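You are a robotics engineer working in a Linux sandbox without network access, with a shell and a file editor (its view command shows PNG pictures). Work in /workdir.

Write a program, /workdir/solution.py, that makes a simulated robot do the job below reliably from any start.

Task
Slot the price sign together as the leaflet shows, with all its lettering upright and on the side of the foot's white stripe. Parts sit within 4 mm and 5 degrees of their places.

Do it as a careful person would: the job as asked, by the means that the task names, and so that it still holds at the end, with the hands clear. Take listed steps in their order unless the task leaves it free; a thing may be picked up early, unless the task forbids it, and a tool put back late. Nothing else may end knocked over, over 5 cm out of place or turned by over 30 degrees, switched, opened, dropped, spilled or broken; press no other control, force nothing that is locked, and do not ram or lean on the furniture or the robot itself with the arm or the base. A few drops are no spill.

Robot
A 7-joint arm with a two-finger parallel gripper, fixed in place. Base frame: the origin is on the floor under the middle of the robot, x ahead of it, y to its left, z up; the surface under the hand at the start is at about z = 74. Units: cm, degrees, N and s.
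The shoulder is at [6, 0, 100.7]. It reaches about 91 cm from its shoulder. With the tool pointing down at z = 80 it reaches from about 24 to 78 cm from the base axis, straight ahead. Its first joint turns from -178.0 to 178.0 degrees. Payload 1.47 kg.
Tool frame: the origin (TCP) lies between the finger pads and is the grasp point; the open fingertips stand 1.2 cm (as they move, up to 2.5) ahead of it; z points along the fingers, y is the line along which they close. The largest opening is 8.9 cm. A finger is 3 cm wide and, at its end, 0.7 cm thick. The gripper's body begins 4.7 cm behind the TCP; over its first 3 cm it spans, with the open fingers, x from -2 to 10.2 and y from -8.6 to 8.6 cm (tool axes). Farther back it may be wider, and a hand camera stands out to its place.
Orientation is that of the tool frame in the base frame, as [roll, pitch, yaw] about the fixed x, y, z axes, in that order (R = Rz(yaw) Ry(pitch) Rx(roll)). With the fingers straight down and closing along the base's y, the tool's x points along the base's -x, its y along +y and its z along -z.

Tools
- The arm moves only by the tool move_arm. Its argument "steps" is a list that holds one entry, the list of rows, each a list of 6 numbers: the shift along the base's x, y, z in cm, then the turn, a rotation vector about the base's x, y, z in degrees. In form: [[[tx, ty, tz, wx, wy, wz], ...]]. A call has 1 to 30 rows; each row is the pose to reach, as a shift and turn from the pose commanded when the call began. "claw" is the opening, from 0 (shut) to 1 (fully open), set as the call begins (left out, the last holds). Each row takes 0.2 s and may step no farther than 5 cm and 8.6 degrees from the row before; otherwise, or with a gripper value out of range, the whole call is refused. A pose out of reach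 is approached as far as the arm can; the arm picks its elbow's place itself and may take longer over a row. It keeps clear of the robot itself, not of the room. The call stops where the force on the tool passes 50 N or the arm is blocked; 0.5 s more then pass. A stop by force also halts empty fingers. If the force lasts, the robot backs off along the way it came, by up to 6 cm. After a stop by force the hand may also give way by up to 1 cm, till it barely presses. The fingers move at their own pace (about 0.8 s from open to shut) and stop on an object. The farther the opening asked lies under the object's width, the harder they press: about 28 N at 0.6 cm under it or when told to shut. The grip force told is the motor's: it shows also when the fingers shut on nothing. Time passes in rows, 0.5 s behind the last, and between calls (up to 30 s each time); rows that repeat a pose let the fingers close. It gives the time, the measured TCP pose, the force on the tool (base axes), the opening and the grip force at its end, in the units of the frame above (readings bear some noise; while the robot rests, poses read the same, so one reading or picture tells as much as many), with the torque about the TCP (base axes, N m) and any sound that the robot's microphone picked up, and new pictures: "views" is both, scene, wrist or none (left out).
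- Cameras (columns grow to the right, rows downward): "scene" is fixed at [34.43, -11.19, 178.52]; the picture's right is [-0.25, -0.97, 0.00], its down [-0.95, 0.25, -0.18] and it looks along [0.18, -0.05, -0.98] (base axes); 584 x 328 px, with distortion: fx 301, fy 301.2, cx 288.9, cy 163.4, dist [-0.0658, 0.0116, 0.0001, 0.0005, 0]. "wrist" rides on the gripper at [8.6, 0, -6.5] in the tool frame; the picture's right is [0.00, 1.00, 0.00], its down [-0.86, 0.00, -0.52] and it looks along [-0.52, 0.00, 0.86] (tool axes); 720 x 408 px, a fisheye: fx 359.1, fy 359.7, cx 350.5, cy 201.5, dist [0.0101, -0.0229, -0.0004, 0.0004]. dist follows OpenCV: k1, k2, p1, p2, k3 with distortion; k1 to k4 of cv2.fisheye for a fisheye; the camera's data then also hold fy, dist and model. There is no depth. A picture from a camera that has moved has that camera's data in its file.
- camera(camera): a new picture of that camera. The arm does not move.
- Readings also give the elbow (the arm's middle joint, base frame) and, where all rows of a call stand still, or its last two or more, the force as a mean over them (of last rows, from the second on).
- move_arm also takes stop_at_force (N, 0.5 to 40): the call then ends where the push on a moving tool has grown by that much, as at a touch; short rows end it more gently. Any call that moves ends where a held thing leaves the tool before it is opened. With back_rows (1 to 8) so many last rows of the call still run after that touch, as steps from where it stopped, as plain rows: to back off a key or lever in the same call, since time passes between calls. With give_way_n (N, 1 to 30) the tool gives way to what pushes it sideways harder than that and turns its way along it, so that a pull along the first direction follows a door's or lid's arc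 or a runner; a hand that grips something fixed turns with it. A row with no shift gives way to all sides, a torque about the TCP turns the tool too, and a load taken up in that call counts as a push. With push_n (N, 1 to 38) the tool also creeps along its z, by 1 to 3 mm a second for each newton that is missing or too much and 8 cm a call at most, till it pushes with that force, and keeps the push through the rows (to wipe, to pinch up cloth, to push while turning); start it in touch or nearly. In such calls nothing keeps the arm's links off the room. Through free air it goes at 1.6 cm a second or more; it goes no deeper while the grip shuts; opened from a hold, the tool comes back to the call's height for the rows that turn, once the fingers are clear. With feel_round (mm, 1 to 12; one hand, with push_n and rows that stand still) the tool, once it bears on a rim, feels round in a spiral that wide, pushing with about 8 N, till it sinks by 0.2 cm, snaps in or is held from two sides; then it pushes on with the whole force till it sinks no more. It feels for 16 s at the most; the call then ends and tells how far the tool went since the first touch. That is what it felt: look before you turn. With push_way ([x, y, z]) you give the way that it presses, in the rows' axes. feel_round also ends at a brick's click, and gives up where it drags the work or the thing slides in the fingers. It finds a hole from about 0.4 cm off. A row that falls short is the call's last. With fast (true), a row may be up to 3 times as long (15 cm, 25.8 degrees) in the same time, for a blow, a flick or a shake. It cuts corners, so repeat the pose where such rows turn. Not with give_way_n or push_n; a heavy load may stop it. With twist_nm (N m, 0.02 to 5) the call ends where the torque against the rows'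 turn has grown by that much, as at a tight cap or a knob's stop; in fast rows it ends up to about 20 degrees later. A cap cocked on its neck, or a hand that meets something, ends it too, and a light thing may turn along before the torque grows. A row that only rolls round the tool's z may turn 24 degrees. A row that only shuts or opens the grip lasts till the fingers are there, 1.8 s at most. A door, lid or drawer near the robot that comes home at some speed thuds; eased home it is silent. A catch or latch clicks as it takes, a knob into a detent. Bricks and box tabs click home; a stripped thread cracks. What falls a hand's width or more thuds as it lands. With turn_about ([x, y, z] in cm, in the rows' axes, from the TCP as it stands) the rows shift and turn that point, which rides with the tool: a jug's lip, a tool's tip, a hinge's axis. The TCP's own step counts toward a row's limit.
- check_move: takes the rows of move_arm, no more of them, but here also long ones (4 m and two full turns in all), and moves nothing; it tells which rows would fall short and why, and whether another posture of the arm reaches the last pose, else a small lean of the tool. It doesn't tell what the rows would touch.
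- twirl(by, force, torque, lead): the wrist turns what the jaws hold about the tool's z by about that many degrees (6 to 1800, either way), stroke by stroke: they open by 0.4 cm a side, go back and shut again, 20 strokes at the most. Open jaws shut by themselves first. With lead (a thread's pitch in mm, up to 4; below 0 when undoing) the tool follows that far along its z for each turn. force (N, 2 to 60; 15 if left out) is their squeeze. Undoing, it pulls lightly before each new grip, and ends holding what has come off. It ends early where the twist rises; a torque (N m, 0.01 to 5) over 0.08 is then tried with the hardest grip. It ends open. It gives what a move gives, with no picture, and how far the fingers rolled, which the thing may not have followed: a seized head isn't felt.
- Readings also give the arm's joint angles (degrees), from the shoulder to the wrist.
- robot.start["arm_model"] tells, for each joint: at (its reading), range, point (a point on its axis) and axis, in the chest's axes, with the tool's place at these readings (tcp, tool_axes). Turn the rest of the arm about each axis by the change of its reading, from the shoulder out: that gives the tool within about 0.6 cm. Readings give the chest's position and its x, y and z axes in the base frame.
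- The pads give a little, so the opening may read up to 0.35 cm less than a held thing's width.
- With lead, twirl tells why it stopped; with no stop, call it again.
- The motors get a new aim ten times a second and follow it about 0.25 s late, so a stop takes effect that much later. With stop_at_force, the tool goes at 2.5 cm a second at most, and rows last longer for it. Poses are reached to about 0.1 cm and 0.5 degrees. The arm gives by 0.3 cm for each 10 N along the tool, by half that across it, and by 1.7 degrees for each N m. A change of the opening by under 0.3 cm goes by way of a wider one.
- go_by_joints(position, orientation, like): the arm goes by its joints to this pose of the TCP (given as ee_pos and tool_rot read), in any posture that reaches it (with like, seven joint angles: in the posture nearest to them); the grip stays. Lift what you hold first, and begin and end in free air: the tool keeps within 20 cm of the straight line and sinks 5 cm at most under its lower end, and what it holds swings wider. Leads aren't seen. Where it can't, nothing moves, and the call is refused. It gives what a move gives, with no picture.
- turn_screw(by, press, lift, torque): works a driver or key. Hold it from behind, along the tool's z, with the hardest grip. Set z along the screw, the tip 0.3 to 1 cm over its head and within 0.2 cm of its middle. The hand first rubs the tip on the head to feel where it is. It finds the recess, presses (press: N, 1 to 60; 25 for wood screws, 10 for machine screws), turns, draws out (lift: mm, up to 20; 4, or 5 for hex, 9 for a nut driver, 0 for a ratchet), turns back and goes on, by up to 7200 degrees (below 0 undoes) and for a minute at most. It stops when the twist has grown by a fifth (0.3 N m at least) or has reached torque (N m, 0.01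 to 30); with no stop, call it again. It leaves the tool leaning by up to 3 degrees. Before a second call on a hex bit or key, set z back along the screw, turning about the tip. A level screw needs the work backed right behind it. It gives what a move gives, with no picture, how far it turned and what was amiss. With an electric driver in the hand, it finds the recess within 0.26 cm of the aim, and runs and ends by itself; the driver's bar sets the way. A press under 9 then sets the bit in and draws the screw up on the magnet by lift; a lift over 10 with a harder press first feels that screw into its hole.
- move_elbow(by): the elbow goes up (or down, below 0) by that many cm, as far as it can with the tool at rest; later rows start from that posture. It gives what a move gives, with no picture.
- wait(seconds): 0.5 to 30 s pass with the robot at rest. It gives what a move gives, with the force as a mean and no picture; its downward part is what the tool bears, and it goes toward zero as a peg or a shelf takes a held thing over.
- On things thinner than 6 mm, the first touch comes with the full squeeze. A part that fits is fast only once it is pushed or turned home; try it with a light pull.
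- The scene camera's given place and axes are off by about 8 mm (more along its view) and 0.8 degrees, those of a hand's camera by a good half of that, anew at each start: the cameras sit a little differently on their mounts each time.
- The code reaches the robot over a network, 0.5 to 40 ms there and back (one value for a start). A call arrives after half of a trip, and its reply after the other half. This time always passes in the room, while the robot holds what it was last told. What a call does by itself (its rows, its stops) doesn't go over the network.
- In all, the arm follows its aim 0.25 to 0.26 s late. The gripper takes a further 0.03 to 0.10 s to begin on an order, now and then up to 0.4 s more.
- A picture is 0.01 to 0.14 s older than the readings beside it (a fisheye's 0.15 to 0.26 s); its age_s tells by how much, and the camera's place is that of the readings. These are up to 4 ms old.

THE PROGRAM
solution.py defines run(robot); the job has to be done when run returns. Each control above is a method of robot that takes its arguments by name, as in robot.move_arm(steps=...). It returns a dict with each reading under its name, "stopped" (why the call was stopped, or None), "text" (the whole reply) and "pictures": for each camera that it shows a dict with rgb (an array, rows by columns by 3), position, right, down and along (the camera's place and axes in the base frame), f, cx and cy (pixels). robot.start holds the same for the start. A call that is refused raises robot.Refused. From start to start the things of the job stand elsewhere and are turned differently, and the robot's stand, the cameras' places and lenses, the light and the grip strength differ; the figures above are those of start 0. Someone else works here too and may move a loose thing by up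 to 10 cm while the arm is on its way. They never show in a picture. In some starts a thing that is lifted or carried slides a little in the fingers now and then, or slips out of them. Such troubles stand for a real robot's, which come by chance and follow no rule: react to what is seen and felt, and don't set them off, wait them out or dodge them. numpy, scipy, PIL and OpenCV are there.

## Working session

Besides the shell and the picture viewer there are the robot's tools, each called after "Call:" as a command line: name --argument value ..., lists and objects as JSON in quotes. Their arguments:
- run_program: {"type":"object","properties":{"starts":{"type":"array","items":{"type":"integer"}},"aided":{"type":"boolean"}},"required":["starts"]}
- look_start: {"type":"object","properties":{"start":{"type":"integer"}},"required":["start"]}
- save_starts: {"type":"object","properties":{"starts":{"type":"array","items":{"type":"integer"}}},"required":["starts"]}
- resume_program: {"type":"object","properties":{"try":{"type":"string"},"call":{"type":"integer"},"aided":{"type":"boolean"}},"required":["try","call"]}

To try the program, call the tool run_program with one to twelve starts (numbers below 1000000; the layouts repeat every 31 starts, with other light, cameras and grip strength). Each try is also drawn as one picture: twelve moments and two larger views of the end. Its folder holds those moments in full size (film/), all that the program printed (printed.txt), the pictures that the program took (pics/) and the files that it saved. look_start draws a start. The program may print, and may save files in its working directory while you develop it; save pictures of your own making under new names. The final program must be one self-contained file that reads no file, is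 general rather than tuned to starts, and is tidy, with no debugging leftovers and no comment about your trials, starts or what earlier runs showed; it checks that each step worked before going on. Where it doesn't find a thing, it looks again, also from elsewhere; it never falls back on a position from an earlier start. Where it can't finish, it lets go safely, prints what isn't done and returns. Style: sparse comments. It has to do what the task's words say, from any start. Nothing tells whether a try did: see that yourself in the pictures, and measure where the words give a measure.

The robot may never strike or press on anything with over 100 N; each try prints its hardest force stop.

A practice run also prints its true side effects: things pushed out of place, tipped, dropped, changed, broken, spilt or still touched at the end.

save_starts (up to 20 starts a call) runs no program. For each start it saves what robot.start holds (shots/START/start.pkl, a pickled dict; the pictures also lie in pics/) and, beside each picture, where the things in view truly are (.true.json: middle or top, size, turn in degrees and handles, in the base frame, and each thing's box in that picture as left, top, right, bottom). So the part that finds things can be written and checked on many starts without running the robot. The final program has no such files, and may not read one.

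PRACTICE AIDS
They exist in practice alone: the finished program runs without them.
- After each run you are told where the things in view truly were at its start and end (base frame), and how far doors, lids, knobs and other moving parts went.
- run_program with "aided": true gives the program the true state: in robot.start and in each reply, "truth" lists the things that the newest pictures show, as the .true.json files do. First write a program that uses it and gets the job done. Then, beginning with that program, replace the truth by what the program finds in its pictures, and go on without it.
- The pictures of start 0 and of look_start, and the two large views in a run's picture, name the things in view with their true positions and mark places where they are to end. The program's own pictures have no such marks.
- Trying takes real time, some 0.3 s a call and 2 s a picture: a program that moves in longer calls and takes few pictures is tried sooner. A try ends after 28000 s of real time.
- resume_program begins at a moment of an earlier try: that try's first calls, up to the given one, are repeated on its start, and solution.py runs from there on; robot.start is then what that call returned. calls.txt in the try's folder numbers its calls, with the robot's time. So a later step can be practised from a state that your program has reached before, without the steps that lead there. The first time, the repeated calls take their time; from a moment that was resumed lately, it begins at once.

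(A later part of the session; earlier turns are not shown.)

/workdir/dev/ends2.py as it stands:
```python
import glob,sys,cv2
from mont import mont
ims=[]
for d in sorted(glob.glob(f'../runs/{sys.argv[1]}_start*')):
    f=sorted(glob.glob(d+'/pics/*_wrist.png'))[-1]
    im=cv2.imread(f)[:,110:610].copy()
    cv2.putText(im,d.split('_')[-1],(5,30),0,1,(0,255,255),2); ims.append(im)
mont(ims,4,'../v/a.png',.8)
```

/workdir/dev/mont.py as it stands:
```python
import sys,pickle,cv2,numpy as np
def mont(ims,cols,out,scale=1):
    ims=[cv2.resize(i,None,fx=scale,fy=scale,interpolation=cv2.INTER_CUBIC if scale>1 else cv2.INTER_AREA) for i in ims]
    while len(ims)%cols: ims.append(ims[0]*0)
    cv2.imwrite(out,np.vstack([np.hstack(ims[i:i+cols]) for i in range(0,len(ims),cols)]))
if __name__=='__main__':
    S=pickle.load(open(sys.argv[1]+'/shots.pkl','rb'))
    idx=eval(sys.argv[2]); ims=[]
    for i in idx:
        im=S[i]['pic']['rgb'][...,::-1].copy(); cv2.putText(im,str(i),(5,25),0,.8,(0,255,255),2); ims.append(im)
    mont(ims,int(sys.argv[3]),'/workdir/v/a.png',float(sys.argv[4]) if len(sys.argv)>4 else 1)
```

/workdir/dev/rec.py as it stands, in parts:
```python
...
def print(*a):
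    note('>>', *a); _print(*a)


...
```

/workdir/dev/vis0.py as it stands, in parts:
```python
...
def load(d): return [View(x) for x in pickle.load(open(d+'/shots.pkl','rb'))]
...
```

```bash
cd /workdir; cat runs/033_start*/printed.txt | head; cmp solution.py runs/033_start20011/solution.py && cmp solution.py runs/030_start100/solution.py && echo same; grep -nE "open\(|truth|note\(|pickle|imwrite|DROP" solution.py; python3 - <<'E'
import glob,json,numpy as np
n=t=0
for d in sorted(glob.glob('runs/03[0123]_start*')):
    fs=sorted(glob.glob(d+'/pics/*_wrist.json'))
    P=[np.array(json.load(open(f)).get('position',[0,0,0])) for f in fs]
    t+=1; n+=sum(np.linalg.norm(p-P[1])<0.7 for p in P)>1
print(n,'of',t,'repeated the survey')
E
cd dev; python3 ends2.py 033
```

```text
same
24 of 48 repeated the survey
```

View /workdir/v/a.png

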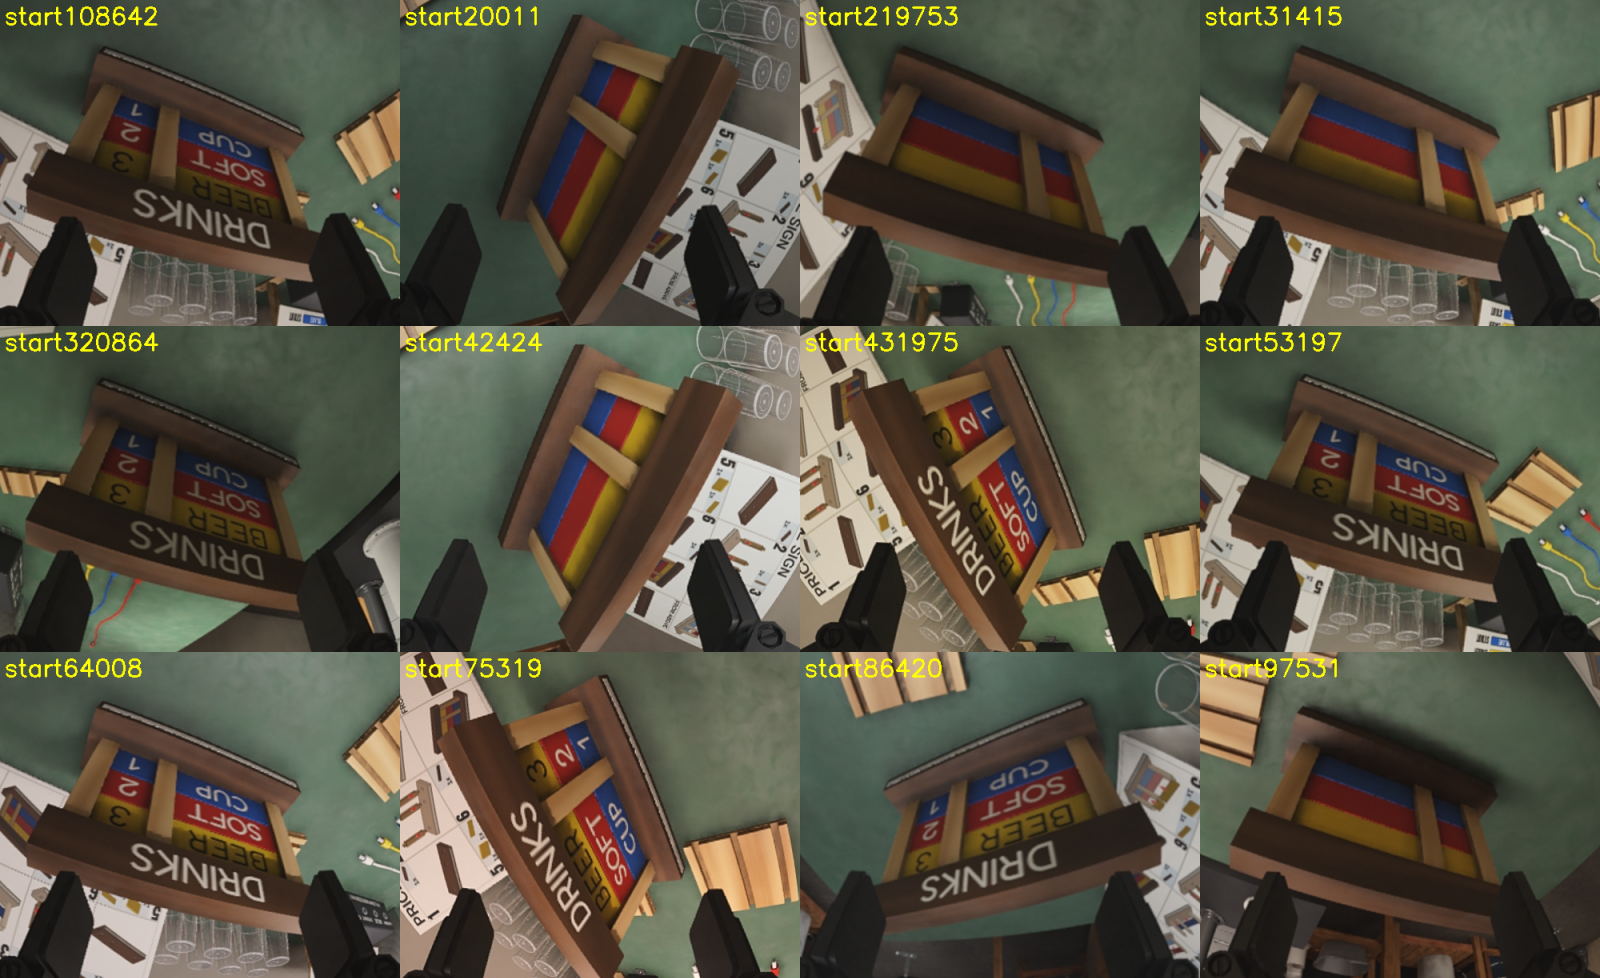

